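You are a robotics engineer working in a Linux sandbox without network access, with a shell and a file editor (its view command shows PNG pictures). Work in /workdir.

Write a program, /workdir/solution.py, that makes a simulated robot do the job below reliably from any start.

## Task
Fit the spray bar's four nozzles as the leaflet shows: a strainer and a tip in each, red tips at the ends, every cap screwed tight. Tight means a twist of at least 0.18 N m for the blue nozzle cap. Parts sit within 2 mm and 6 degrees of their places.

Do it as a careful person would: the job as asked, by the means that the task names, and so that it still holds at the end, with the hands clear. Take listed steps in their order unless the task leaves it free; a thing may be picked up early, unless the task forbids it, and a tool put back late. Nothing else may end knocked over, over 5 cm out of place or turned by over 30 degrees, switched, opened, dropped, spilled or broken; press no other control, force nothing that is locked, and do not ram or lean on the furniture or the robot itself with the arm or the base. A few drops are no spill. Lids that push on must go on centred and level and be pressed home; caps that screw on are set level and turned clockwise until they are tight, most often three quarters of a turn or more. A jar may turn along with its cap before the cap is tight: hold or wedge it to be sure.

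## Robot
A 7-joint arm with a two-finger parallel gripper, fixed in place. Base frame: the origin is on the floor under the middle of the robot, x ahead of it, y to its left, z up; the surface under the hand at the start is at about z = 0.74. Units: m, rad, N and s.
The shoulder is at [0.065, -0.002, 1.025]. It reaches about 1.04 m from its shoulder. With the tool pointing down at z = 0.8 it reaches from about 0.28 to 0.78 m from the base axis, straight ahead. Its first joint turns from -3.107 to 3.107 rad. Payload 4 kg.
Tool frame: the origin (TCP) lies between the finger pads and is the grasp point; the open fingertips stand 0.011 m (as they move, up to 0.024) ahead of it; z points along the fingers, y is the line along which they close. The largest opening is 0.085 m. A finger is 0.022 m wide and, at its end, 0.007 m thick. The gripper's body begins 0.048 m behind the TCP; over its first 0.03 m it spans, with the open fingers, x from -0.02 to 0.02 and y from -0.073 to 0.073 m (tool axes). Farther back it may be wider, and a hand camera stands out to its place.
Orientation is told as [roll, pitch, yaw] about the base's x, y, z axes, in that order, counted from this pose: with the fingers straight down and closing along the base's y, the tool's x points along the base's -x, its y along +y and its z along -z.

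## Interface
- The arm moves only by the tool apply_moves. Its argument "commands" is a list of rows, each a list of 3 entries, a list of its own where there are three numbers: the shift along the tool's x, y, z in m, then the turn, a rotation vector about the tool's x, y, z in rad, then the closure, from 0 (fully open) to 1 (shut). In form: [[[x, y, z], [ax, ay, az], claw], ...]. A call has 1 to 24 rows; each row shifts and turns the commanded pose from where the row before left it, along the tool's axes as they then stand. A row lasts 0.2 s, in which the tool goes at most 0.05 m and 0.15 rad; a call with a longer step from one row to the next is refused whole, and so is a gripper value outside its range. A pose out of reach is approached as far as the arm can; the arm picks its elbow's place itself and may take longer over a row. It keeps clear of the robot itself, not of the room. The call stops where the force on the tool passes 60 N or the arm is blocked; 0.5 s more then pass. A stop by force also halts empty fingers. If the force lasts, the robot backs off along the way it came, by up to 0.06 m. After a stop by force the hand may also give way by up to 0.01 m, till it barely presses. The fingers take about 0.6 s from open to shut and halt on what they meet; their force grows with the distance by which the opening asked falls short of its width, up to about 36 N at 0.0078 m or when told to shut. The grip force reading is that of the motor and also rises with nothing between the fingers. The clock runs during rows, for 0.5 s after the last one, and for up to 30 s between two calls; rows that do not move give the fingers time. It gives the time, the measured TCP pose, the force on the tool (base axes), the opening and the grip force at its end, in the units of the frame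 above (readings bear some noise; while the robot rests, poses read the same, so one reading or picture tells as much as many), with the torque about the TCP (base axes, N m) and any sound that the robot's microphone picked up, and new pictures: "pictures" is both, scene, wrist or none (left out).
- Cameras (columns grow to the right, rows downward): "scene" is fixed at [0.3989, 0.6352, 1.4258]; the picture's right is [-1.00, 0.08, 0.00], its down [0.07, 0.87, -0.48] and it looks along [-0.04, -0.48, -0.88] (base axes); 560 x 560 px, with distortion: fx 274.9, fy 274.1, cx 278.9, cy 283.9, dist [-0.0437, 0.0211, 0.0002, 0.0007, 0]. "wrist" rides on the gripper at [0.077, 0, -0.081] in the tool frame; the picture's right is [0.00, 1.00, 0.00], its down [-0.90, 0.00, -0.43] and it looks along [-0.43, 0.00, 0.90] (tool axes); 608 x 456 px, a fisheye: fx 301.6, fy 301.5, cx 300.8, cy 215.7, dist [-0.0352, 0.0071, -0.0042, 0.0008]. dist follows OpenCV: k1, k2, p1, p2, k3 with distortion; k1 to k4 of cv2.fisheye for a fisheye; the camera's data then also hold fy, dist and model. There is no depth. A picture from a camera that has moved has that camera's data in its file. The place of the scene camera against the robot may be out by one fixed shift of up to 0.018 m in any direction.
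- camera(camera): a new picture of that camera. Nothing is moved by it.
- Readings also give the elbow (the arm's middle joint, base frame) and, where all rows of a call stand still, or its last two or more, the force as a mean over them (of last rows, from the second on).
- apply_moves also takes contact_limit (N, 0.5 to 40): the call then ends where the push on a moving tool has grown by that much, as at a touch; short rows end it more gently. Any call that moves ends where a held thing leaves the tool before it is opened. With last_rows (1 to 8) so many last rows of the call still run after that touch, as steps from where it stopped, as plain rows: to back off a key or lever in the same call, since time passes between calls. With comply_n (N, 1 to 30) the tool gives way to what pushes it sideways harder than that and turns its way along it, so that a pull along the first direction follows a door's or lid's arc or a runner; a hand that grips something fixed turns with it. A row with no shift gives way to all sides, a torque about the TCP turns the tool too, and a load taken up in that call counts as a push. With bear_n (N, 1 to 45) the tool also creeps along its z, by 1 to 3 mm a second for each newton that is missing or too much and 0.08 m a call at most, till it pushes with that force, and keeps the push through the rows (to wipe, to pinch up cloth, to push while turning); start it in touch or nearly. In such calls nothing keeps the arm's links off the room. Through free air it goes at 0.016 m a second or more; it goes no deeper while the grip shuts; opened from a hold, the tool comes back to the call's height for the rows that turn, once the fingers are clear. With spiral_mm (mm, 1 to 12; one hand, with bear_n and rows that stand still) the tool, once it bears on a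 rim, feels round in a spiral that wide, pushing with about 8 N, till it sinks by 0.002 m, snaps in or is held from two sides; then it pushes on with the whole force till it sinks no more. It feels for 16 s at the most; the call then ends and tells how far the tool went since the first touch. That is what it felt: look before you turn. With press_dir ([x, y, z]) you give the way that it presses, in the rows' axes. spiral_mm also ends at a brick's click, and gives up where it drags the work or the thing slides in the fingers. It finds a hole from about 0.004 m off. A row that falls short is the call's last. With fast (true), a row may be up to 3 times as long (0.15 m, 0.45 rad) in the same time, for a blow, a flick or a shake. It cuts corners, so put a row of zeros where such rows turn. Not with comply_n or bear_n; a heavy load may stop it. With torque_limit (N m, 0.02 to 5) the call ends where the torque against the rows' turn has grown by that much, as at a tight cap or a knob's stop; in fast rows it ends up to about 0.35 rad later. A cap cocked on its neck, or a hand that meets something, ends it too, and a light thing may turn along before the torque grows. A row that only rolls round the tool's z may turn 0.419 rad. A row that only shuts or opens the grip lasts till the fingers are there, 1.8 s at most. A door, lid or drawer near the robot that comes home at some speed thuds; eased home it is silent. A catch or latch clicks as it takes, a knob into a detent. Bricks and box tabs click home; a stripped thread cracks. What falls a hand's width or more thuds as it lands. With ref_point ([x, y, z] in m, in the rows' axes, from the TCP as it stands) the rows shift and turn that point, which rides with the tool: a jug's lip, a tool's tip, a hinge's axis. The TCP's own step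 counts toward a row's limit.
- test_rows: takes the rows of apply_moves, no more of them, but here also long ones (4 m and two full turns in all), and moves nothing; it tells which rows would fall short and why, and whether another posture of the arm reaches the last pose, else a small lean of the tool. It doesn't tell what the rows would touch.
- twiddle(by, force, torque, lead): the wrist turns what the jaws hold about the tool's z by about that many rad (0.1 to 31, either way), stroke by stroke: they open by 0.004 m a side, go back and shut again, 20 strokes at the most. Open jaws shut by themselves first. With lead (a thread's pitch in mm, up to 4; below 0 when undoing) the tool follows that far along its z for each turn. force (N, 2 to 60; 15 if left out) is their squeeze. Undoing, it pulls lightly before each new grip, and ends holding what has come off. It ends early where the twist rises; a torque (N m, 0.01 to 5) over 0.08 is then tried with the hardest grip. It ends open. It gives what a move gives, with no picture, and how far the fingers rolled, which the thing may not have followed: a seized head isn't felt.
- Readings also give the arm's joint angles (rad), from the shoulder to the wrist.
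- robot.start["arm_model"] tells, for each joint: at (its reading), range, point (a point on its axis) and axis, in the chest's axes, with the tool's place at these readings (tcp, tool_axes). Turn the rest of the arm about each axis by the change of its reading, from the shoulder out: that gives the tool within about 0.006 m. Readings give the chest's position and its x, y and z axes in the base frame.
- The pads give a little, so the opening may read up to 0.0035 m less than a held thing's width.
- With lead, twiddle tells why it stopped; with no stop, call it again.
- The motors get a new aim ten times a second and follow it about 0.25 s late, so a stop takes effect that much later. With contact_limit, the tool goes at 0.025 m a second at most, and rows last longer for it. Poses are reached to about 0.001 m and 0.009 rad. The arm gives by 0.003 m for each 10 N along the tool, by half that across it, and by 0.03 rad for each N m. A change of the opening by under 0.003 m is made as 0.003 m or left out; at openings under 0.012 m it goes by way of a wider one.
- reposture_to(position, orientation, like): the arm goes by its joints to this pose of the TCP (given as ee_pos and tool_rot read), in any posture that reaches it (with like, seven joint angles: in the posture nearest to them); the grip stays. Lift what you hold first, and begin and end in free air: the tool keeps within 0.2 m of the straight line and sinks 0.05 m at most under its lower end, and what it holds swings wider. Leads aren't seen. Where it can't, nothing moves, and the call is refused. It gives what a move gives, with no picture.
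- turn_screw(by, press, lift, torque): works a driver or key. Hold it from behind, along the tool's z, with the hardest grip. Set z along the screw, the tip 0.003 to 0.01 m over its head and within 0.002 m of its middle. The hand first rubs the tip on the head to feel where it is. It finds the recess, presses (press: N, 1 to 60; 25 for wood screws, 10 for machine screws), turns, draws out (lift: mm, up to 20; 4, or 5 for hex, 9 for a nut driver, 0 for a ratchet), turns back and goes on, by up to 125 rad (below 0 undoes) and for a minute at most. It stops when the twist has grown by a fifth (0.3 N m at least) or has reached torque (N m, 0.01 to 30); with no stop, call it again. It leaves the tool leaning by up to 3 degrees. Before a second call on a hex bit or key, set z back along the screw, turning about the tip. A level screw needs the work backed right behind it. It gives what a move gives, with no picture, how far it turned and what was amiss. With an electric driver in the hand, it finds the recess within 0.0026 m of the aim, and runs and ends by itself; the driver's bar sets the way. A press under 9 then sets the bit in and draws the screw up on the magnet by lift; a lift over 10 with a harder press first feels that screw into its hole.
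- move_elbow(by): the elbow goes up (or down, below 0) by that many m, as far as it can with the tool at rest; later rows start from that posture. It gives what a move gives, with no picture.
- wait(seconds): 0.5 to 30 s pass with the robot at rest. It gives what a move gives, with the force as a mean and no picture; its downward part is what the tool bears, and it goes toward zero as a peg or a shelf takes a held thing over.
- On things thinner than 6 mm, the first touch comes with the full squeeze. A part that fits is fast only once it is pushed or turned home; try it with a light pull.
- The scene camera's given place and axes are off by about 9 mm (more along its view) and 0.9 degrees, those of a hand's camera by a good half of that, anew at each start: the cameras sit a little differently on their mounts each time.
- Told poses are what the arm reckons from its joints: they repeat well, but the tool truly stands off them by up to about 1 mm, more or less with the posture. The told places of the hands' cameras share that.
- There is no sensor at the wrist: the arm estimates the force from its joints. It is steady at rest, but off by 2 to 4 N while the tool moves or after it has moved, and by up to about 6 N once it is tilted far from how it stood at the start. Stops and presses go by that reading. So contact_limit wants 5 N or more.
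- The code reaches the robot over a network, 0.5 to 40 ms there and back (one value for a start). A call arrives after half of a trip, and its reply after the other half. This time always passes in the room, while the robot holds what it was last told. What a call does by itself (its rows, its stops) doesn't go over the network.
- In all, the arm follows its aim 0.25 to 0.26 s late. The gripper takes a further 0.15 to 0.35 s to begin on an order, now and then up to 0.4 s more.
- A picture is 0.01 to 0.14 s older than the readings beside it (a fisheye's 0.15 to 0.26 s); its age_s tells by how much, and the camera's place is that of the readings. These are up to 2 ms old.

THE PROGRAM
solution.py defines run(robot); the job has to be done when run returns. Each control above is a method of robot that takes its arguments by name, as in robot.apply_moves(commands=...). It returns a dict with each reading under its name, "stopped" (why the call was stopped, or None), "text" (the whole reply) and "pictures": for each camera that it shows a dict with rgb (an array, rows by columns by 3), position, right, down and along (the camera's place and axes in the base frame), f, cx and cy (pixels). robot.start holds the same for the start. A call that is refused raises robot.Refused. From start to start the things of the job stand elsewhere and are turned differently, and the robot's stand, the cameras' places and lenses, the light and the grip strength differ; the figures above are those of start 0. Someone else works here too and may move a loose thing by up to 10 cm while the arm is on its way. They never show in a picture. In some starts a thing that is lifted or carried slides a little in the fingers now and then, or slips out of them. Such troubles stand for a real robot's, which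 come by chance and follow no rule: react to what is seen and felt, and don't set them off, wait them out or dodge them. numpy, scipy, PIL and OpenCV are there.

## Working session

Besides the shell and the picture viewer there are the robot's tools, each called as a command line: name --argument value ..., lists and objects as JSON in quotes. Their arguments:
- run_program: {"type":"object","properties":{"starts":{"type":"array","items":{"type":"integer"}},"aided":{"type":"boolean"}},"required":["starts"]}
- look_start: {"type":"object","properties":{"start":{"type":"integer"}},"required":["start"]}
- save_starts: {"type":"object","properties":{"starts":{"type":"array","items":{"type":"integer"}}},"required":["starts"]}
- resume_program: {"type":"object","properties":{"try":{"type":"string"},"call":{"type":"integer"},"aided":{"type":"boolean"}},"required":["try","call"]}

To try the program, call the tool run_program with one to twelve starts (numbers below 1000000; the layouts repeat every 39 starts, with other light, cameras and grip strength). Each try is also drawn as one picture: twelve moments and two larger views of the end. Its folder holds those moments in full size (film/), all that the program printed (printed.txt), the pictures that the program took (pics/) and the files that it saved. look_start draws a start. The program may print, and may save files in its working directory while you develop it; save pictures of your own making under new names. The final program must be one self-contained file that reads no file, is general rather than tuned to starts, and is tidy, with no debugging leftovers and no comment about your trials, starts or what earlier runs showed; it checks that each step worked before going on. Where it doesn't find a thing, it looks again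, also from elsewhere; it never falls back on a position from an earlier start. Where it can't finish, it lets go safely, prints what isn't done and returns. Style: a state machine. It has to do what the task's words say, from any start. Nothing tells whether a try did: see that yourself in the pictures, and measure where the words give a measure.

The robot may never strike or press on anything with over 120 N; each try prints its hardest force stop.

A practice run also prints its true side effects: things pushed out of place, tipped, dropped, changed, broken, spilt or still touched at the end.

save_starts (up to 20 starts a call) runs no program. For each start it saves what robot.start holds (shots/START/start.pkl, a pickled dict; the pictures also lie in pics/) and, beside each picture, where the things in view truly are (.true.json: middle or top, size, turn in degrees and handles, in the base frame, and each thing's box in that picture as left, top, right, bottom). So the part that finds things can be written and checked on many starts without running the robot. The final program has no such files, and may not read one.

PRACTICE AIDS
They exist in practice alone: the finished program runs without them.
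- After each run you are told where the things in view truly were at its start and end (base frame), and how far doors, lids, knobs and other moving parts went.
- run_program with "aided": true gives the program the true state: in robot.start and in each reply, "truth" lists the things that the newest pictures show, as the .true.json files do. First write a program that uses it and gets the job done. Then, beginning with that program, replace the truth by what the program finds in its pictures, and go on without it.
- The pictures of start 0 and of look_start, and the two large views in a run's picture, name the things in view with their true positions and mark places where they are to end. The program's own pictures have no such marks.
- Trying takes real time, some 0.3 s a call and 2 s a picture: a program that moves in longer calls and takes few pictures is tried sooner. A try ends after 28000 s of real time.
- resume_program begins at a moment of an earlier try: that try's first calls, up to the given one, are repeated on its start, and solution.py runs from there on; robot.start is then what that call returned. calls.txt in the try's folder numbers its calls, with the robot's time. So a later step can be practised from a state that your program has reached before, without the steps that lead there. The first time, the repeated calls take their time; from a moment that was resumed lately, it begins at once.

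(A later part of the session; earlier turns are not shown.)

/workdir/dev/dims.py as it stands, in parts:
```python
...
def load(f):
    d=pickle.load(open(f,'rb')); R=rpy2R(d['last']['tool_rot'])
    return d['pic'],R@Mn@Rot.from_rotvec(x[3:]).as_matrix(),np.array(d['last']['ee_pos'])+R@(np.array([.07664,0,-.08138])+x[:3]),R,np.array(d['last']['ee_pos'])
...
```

View /workdir/dev/v/a.png

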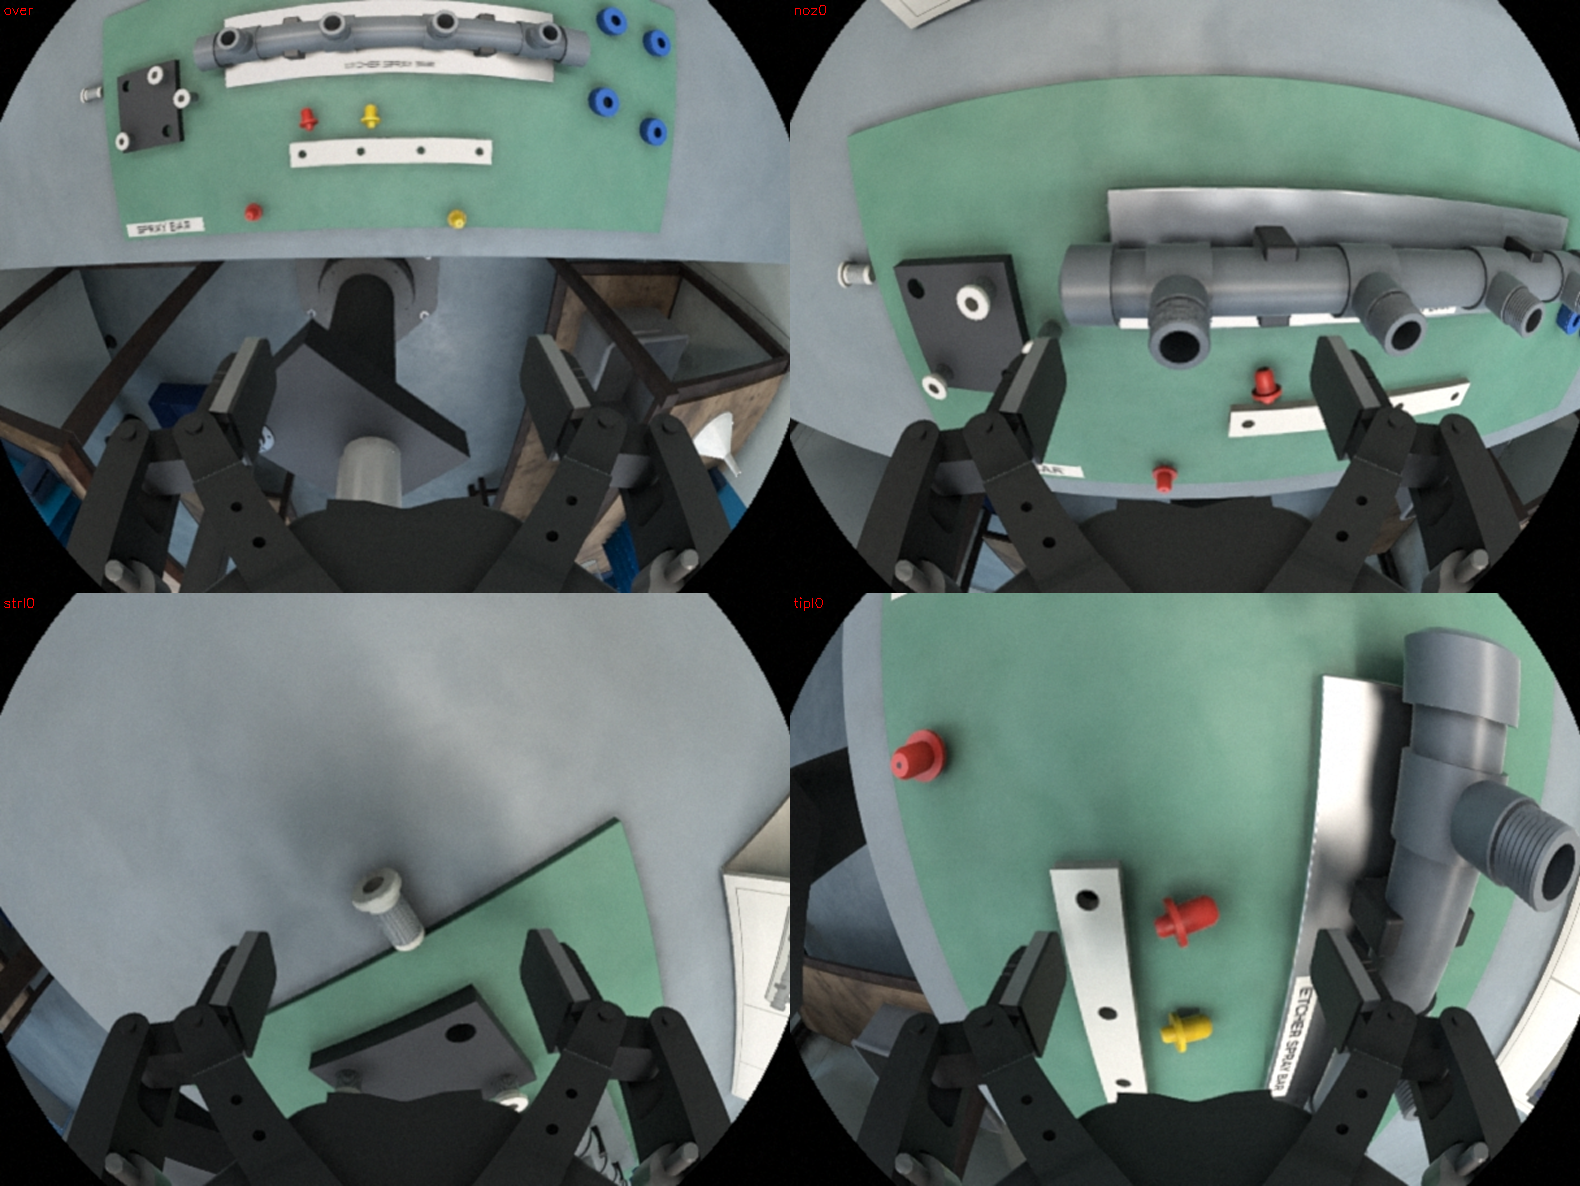

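View /workdir/runs/009_start5/sheet.png

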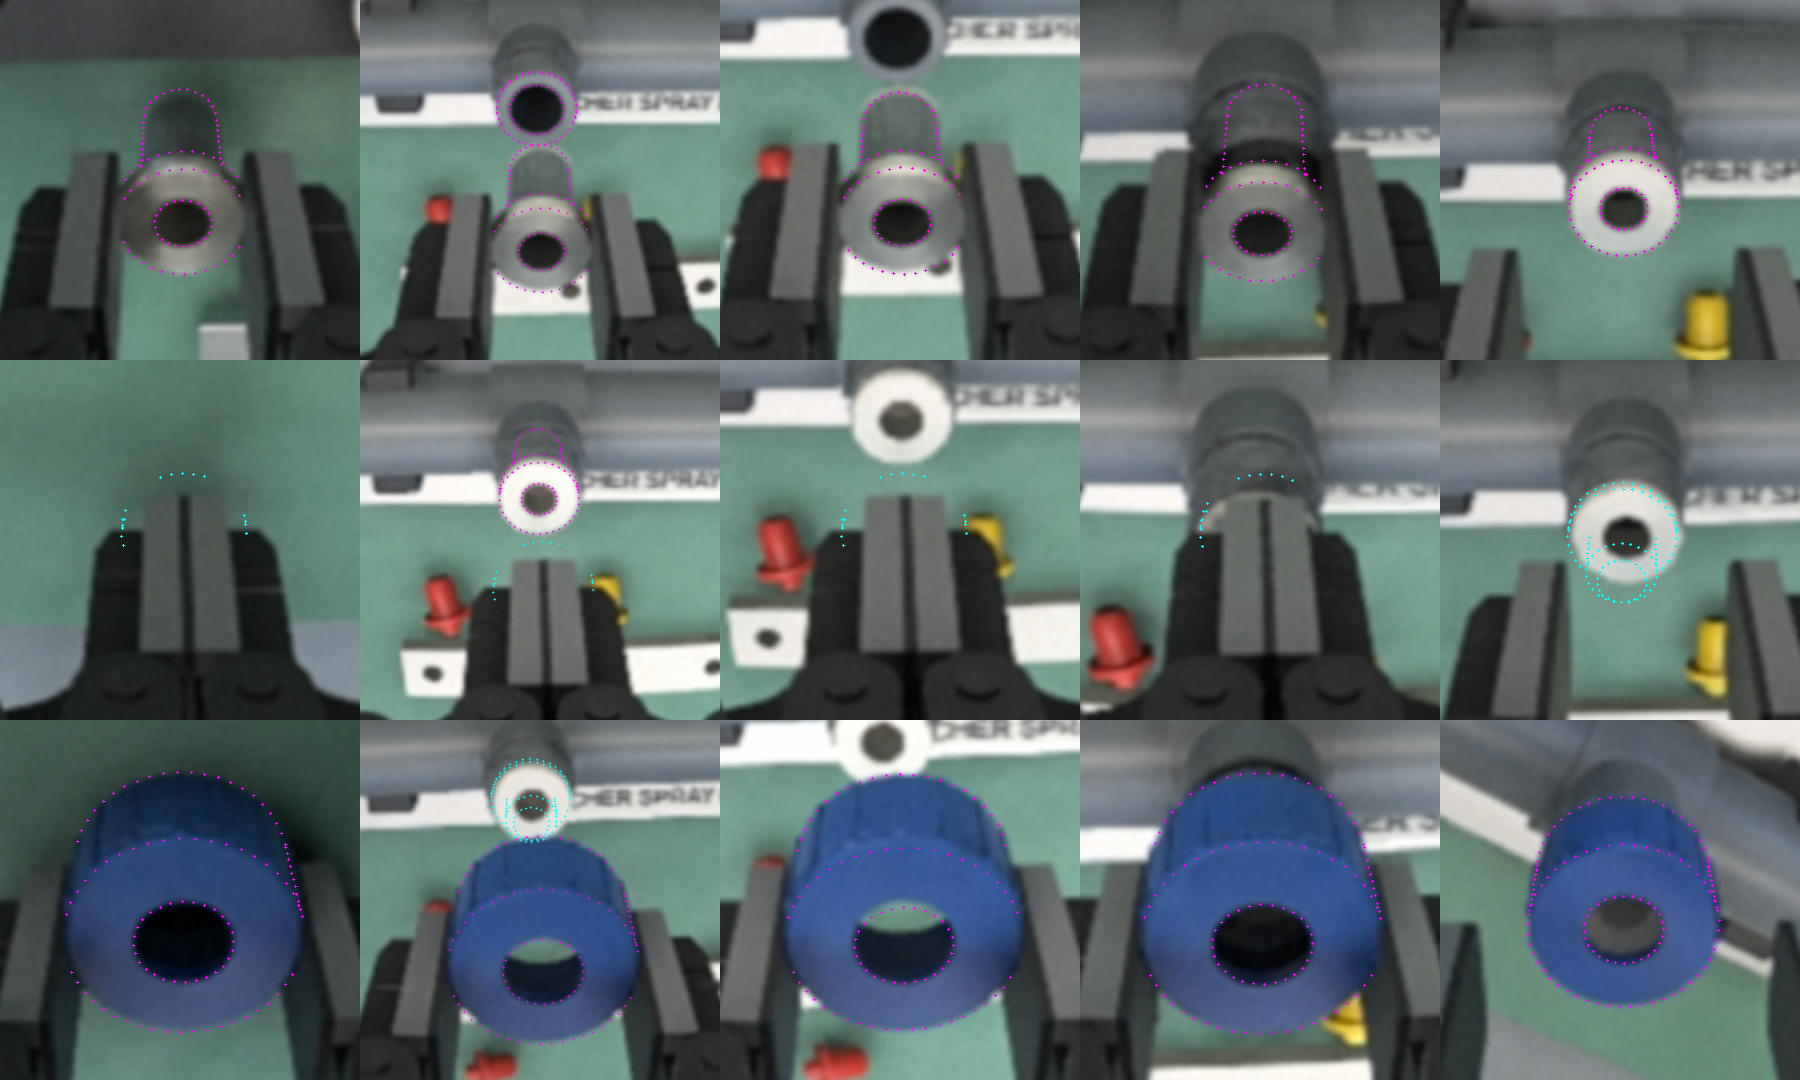

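```bash
cd /workdir; df -h . | tail -1; du -sh runs shots; ls runs/009_start5/pics | head -8; cat runs/009_start5/pics/$(ls runs/009_start5/pics | grep json | sed -n 3p); echo; head -12 runs/009_start5/calls.txt | cut -c1-200; grep -h "clock: 82.4\|clock: 169.2\|clock: 253.1\|clock: 304.6" runs/009_start5/printed.txt; grep -h -i "short" runs/007_start5/printed.txt | head -5 | cut -c1-600
python - <<'E'
import pickle,json,numpy as np
for s in range(39):
    d=pickle.load(open(f'shots/{s}/start.pkl','rb'))
    T={}
    for c in ['scene','wrist']:
        for t in json.load(open(f'shots/{s}/pics/000_{c}.true.json'))['things']: T[t['name']]=t
    bar=T['grey spray bar']; y=np.radians(bar['yaw']); R=np.array([[np.cos(y),np.sin(y)],[-np.sin(y),np.cos(y)]])
    o=''
    for n,t in T.items():
        if not any(k in n for k in('strainer','tip','cap','grey')): o+=' | %s %s y%d'%(n[:12],(R@(np.array(t['centre'][:2])-bar['centre'][:2])*1000).round(),t['yaw']-bar['yaw'])
    print(s,d['ee_pos'],np.round(d['joint angles'],1),bar['yaw'],o)
print(d['arm_model']['range'])
E
```

```text
/dev/vda        252G  1.7G   80G   3% /
170M	runs
98M	shots
000_scene.json
000_scene.png
000_wrist.json
000_wrist.png
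007_wrist.json
007_wrist.png
009_wrist.json
009_wrist.png
{"position": [0.2876, 0.5338, 0.9214], "right": [0.7062, 0.708, -0.0002], "down": [0.6378, -0.6362, 0.434], "along": [0.3071, -0.3067, -0.9009], "f": 301.6, "cx": 300.8, "cy": 215.7, "fy": 301.5, "dist": [-0.0352, 0.0071, -0.0042, 0.0008], "model": "fisheye", "age_s": 0.211}
1 7.3 s reposture_to
2 10.6 s apply_moves
3 12.1 s apply_moves
4 13.2 s apply_moves
5 14.2 s apply_moves
6 15.1 s apply_moves
7 16.0 s apply_moves
8 17.7 s apply_moves
9 19.2 s apply_moves
10 20.1 s apply_moves
11 24.1 s apply_moves
12 24.8 s apply_moves
['clock: 82.4', 'ee_pos: [0.4632, 0.4223, 0.85]', 'tool_rot: [0.007, -0.002, -2.353]', 'wrist_force: [1.6, -0.2, 2.5]', 'mean force: [-0.2, -0.25, 6.62]', 'torque: [0.1, 0.15, 0.0]', 'width: 0.0187', 'grasp_force: 22.7', "joints allow a turn about the tool's z of: [3.665, -3.665]", 'the tool went since the first touch: [-0.0032, -0.0009, -0.0227]', 'stopped in row 3: it sank and bears again, or is held from two sides; the commanded pose is now the measured one'] [-1.35 -0.02 26.07]
['clock: 169.2', 'ee_pos: [0.4666, 0.4227, 0.8537]', 'tool_rot: [-0.005, 0.005, -2.335]', 'wrist_force: [-2.5, 1.1, 7.9]', 'mean force: [-0.29, -0.28, 8.25]', 'torque: [0.13, 0.08, -0.14]', 'width: 0.0', 'grasp_force: 13.5', "joints allow a turn about the tool's z of: [3.665, -3.665]", 'the tool went since the first touch: [0.0011, 0.0003, 0.0]'] [2.12 1.75 7.59]
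['clock: 253.1', 'ee_pos: [0.4579, 0.4165, 0.8444]', 'tool_rot: [0.012, 0.002, -2.379]', 'wrist_force: [0.8, -0.2, 0.5]', 'mean force: [-0.96, -0.78, 7.49]', 'torque: [0.08, 0.18, -0.12]', 'width: 0.0313', 'grasp_force: 22.5', "joints allow a turn about the tool's z of: [3.665, -3.665]", 'the tool went since the first touch: [-0.0046, 0.0004, -0.0086]', 'stopped in row 3: it sank and bears again, or is held from two sides; the commanded pose is now the measured one'] [-1.97 -0.01  5.88]
['clock: 304.6', 'ee_pos: [0.4645, 0.4227, 0.8415]', 'tool_rot: [-0.004, 0.005, 1.319]', 'wrist_force: [0.8, -0.1, -0.2]', 'mean force: [0.84, -0.07, -0.17]', 'torque: [0.0, 0.19, -0.12]', 'width: 0.0473', 'grasp_force: 0.1', 'joint angles: [1.063, 0.873, 0.508, 1.265, -0.421, 1.112, -2.344]', 'fingers rolled: 12.008', 'strokes: 5']
0 [0.216, 0.4259, 1.0399] [ 1.2  0.4 -0.   1.4  0.   1.3  1.9] -46.0  | spray bar ki [ -1. -54.] y0
1 [0.4581, 0.3008, 1.0593] [ 0.5  0.5 -0.2  1.2  0.1  1.5  2.4] -45.0  | spray bar ki [ -1. -55.] y0 | spray bar le [-91. 250.] y10
2 [0.4586, 0.0292, 1.0903] [-0.8  0.6 -1.6  1.4  0.6  1.7  2.4] -44.0 
3 [0.2914, 0.3237, 1.0292] [ 0.9  0.2 -0.   1.6  0.   1.3  2.2] -45.0  | spray bar ki [ -1. -55.] y0 | spray bar le [-21. 268.] y-3
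4 [0.4934, -0.0943, 1.0187] [ 0.3  0.4  0.8  1.5 -0.3  1.3 -2.6] -45.0 
5 [0.4596, 0.0095, 1.02] [ 2.2 -0.7  1.5  1.7  0.7  1.5  2.4] -45.0  | spray bar ki [ -1. -55.] y0
6 [0.4501, 0.0942, 1.0575] [-0.5  0.4 -1.1  1.5  0.4  1.4  2.5] -45.0  | spray bar ki [ -1. -54.] y0
7 [0.0736, 0.4541, 1.0613] [ 1.6  0.3  0.1  1.4 -0.   1.4  1.6] -46.0  | spray bar ki [ -2. -55.] y0
8 [0.3447, 0.2718, 1.0507] [ 0.7  0.2 -0.1  1.6  0.   1.3  2.4] -45.0  | spray bar ki [ -1. -55.] y0 | spray bar le [ -9. 240.] y3
9 [0.4194, 0.1883, 1.0825] [ 0.1  0.3 -0.6  1.5  0.1  1.4  2.5] -46.0  | spray bar ki [ -2. -55.] y0
10 [0.3245, 0.3249, 1.0555] [0.9 0.3 0.  1.5 0.  1.4 2.3] -47.0  | spray bar ki [ -2. -55.] y0 | spray bar le [-139.  246.] y9
11 [0.2937, 0.3539, 1.0694] [ 1.   0.3 -0.   1.5  0.   1.4  2.1] -44.0  | spray bar ki [ -2. -54.] y0 | spray bar le [-16. 244.] y2
12 [0.4876, 0.2396, 1.0444] [ 0.4  0.4 -0.2  1.3  0.1  1.4  2.6] -45.0  | spray bar ki [ -2. -56.] y0 | spray bar le [ 11. 235.] y7
13 [0.5449, -0.0441, 1.009] [ 0.4  0.5  0.8  1.4 -0.4  1.4 -2.7] -44.0  | funnel [ 642. -600.] y-1
14 [0.4555, -0.0631, 1.0431] [ 2.1 -0.8  1.4  1.6  0.8  1.7  2.5] -45.0  | spray bar ki [ -1. -55.] y0
15 [0.3795, 0.2598, 1.1028] [ 0.6  0.2 -0.2  1.4  0.   1.5  2.4] -45.0  | spray bar ki [ -1. -55.] y0
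16 [0.4457, -0.1136, 1.0384] [ 0.2  0.3  0.7  1.6 -0.2  1.3 -2.7] -45.0 
17 [0.4673, -0.0357, 1.048] [ 2.1 -0.8  1.4  1.6  0.8  1.6  2.5] -45.0 
18 [0.258, 0.4243, 1.0112] [ 1.1  0.4 -0.   1.5  0.   1.3  2. ] -45.0  | spray bar ki [ -1. -55.] y0 | spray bar le [-74. 249.] y6
19 [0.4557, 0.0623, 1.1061] [-0.6  0.4 -1.1  1.4  0.3  1.6  2.7] -45.0  | spray bar ki [ -1. -55.] y0
20 [0.447, 0.1084, 1.1104] [-0.5  0.4 -1.2  1.4  0.4  1.6  2.5] -45.0 
21 [0.3638, 0.296, 1.0524] [ 0.7  0.3 -0.1  1.5  0.   1.4  2.3] -44.0  | spray bar ki [ -1. -55.] y0
22 [0.1911, 0.4182, 1.0626] [ 1.3  0.3 -0.   1.4  0.   1.4  1.9] -45.0  | spray bar ki [ -1. -54.] y0
23 [0.5385, 0.0723, 1.0097] [-0.4  0.6 -1.   1.4  0.5  1.4  2.6] -45.0  | spray bar ki [ -1. -55.] y0
24 [0.4394, 0.1347, 1.0966] [-0.4  0.4 -1.2  1.4  0.4  1.5  2.4] -43.0  | spray bar ki [ -1. -54.] y0
25 [0.2008, 0.4137, 1.087] [ 1.2  0.3 -0.   1.4  0.   1.5  1.9] -47.0  | spray bar ki [ -1. -55.] y0
26 [0.1639, 0.4297, 1.0484] [ 1.3  0.3 -0.1  1.5  0.   1.4  1.8] -46.0  | spray bar ki [-14. -38.] y1 | blue resist- [-613. -504.] y1
27 [0.1708, 0.4269, 1.0017] [ 1.3  0.4 -0.1  1.6  0.   1.2  1.8] -44.0  | spray bar ki [ -2. -54.] y0
28 [0.1933, 0.4175, 1.0094] [ 1.3  0.3 -0.   1.6  0.   1.2  1.9] -43.0  | spray bar ki [ -2. -55.] y0
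29 [0.1493, 0.4348, 1.0374] [ 1.3  0.3 -0.1  1.5  0.   1.3  1.7] -46.0  | spray bar ki [ -2. -55.] y0
30 [0.4571, 0.2932, 1.0194] [ 0.5  0.5 -0.2  1.3  0.1  1.3  2.4] -45.0  | spray bar ki [ -2. -54.] y0 | spray bar le [-23. 248.] y-11
31 [0.4931, 0.0113, 1.0734] [-0.6  0.5 -1.   1.4  0.4  1.5  2.7] -44.0 
32 [0.223, 0.4022, 1.0064] [ 1.2  0.3 -0.   1.6  0.   1.2  2. ] -45.0  | spray bar ki [ -1. -55.] y0
33 [0.5233, 0.0533, 1.0014] [-0.4  0.6 -0.9  1.5  0.5  1.3  2.6] -43.0  | spray bar ki [ -2. -55.] y0
34 [0.3501, 0.2979, 1.0908] [ 0.8  0.2 -0.   1.4  0.   1.5  2.3] -45.0  | spray bar ki [ -1. -55.] y0
35 [0.321, 0.3287, 1.0215] [ 0.9  0.3 -0.   1.6  0.   1.3  2.2] -46.0  | spray bar ki [ -2. -55.] y0 | spray bar le [-50. 254.] y10
36 [0.0257, 0.4181, 1.1026] [1.6 0.3 0.  1.4 0.  1.5 1.5] -45.0 
37 [0.4581, -0.0433, 1.0563] [ 2.1 -0.8  1.4  1.6  0.8  1.7  2.5] -53.0 
38 [0.4248, -0.026, 1.0926] [ 1.   0.5  1.8  1.6 -0.5  1.6 -2.4] -45.0 
[[-3.05433, 3.05433], [-2.19911, 2.19911], [-3.05433, 3.05433], [0.03491, 2.53073], [-3.05433, 3.05433], [-2.04204, 2.04204], [-3.05433, 3.05433]]
```

```bash
cd /workdir; mkdir -p dev/v; python - <<'E'
import pickle,cv2,numpy as np
ims=[]
for s in range(39):
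    d=pickle.load(open(f'shots/{s}/start.pkl','rb')); rgb=cv2.GaussianBlur(d['pictures']['wrist']['rgb'].astype(np.float32),(0,0),1)
    r,g,b=rgb.transpose(2,0,1); t=r+g+b+30
    m=((g-(r+b)/2)/t>0.05)&((g-r)/t>0.04)&((g-b)/t>0.01)
    im=d['pictures']['wrist']['rgb'][:,:,::-1].copy()
    c,_=cv2.findContours(m.astype(np.uint8),cv2.RETR_LIST,cv2.CHAIN_APPROX_NONE); cv2.drawContours(im,c,-1,(255,0,255),1)
    q=rgb[m]; print(s,np.median(q,0).round(),np.percentile(((g-(r+b)/2)/t)[m],[5,50,95]).round(3),m.sum())
    ims.append(cv2.resize(im,None,fx=.42,fy=.42,interpolation=cv2.INTER_AREA))
ims+= [ims[0]*0]*3
cv2.imwrite('dev/v/a.png',np.vstack([np.hstack(ims[i:i+7]) for i in range(0,42,7)]))
E
```

```text
0 [110. 154. 141.] [0.055 0.063 0.07 ] 27784
1 [124. 170. 148.] [0.06  0.072 0.083] 51282
2 [108. 155. 141.] [0.06  0.068 0.076] 36734
3 [121. 167. 149.] [0.059 0.069 0.078] 54045
4 [114. 159. 143.] [0.061 0.069 0.077] 30675
5 [122. 166. 145.] [0.061 0.069 0.077] 32083
6 [ 99. 147. 134.] [0.065 0.074 0.083] 50076
7 [134. 182. 164.] [0.054 0.063 0.072] 28747
8 [128. 171. 147.] [0.06  0.07  0.079] 53110
9 [123. 177. 161.] [0.061 0.071 0.08 ] 45167
10 [124. 180. 162.] [0.063 0.074 0.083] 48863
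11 [146. 189. 164.] [0.057 0.066 0.077] 44245
12 [129. 180. 160.] [0.061 0.072 0.081] 50978
13 [144. 194. 164.] [0.064 0.075 0.082] 23446
14 [114. 167. 157.] [0.059 0.065 0.073] 33420
15 [124. 169. 148.] [0.059 0.07  0.081] 39256
16 [127. 177. 155.] [0.062 0.074 0.08 ] 23446
17 [ 95. 144. 132.] [0.066 0.076 0.084] 28511
18 [122. 163. 137.] [0.064 0.076 0.087] 53756
19 [114. 159. 135.] [0.063 0.079 0.089] 36834
20 [152. 204. 186.] [0.054 0.062 0.07 ] 35705
21 [140. 205. 188.] [0.061 0.071 0.08 ] 50791
22 [110. 158. 148.] [0.056 0.065 0.076] 36752
23 [121. 174. 164.] [0.06  0.067 0.075] 49548
24 [129. 176. 156.] [0.059 0.069 0.076] 41449
25 [114. 161. 147.] [0.058 0.066 0.076] 37711
26 [ 92. 132. 118.] [0.059 0.073 0.08 ] 28849
27 [117. 172. 158.] [0.06  0.07  0.079] 38959
28 [136. 193. 164.] [0.063 0.083 0.092] 34238
29 [166. 222. 195.] [0.057 0.066 0.076] 34744
30 [111. 148. 127.] [0.056 0.067 0.078] 57628
31 [106. 146. 118.] [0.068 0.082 0.091] 37946
32 [130. 174. 150.] [0.06  0.07  0.079] 43763
33 [108. 156. 132.] [0.069 0.084 0.094] 58069
34 [103. 152. 143.] [0.058 0.068 0.078] 45650
35 [110. 149. 123.] [0.064 0.077 0.088] 57092
36 [109. 161. 144.] [0.061 0.076 0.085] 26075
37 [118. 170. 153.] [0.062 0.074 0.081] 25794
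38 [109. 152. 136.] [0.06  0.069 0.077] 36401
```

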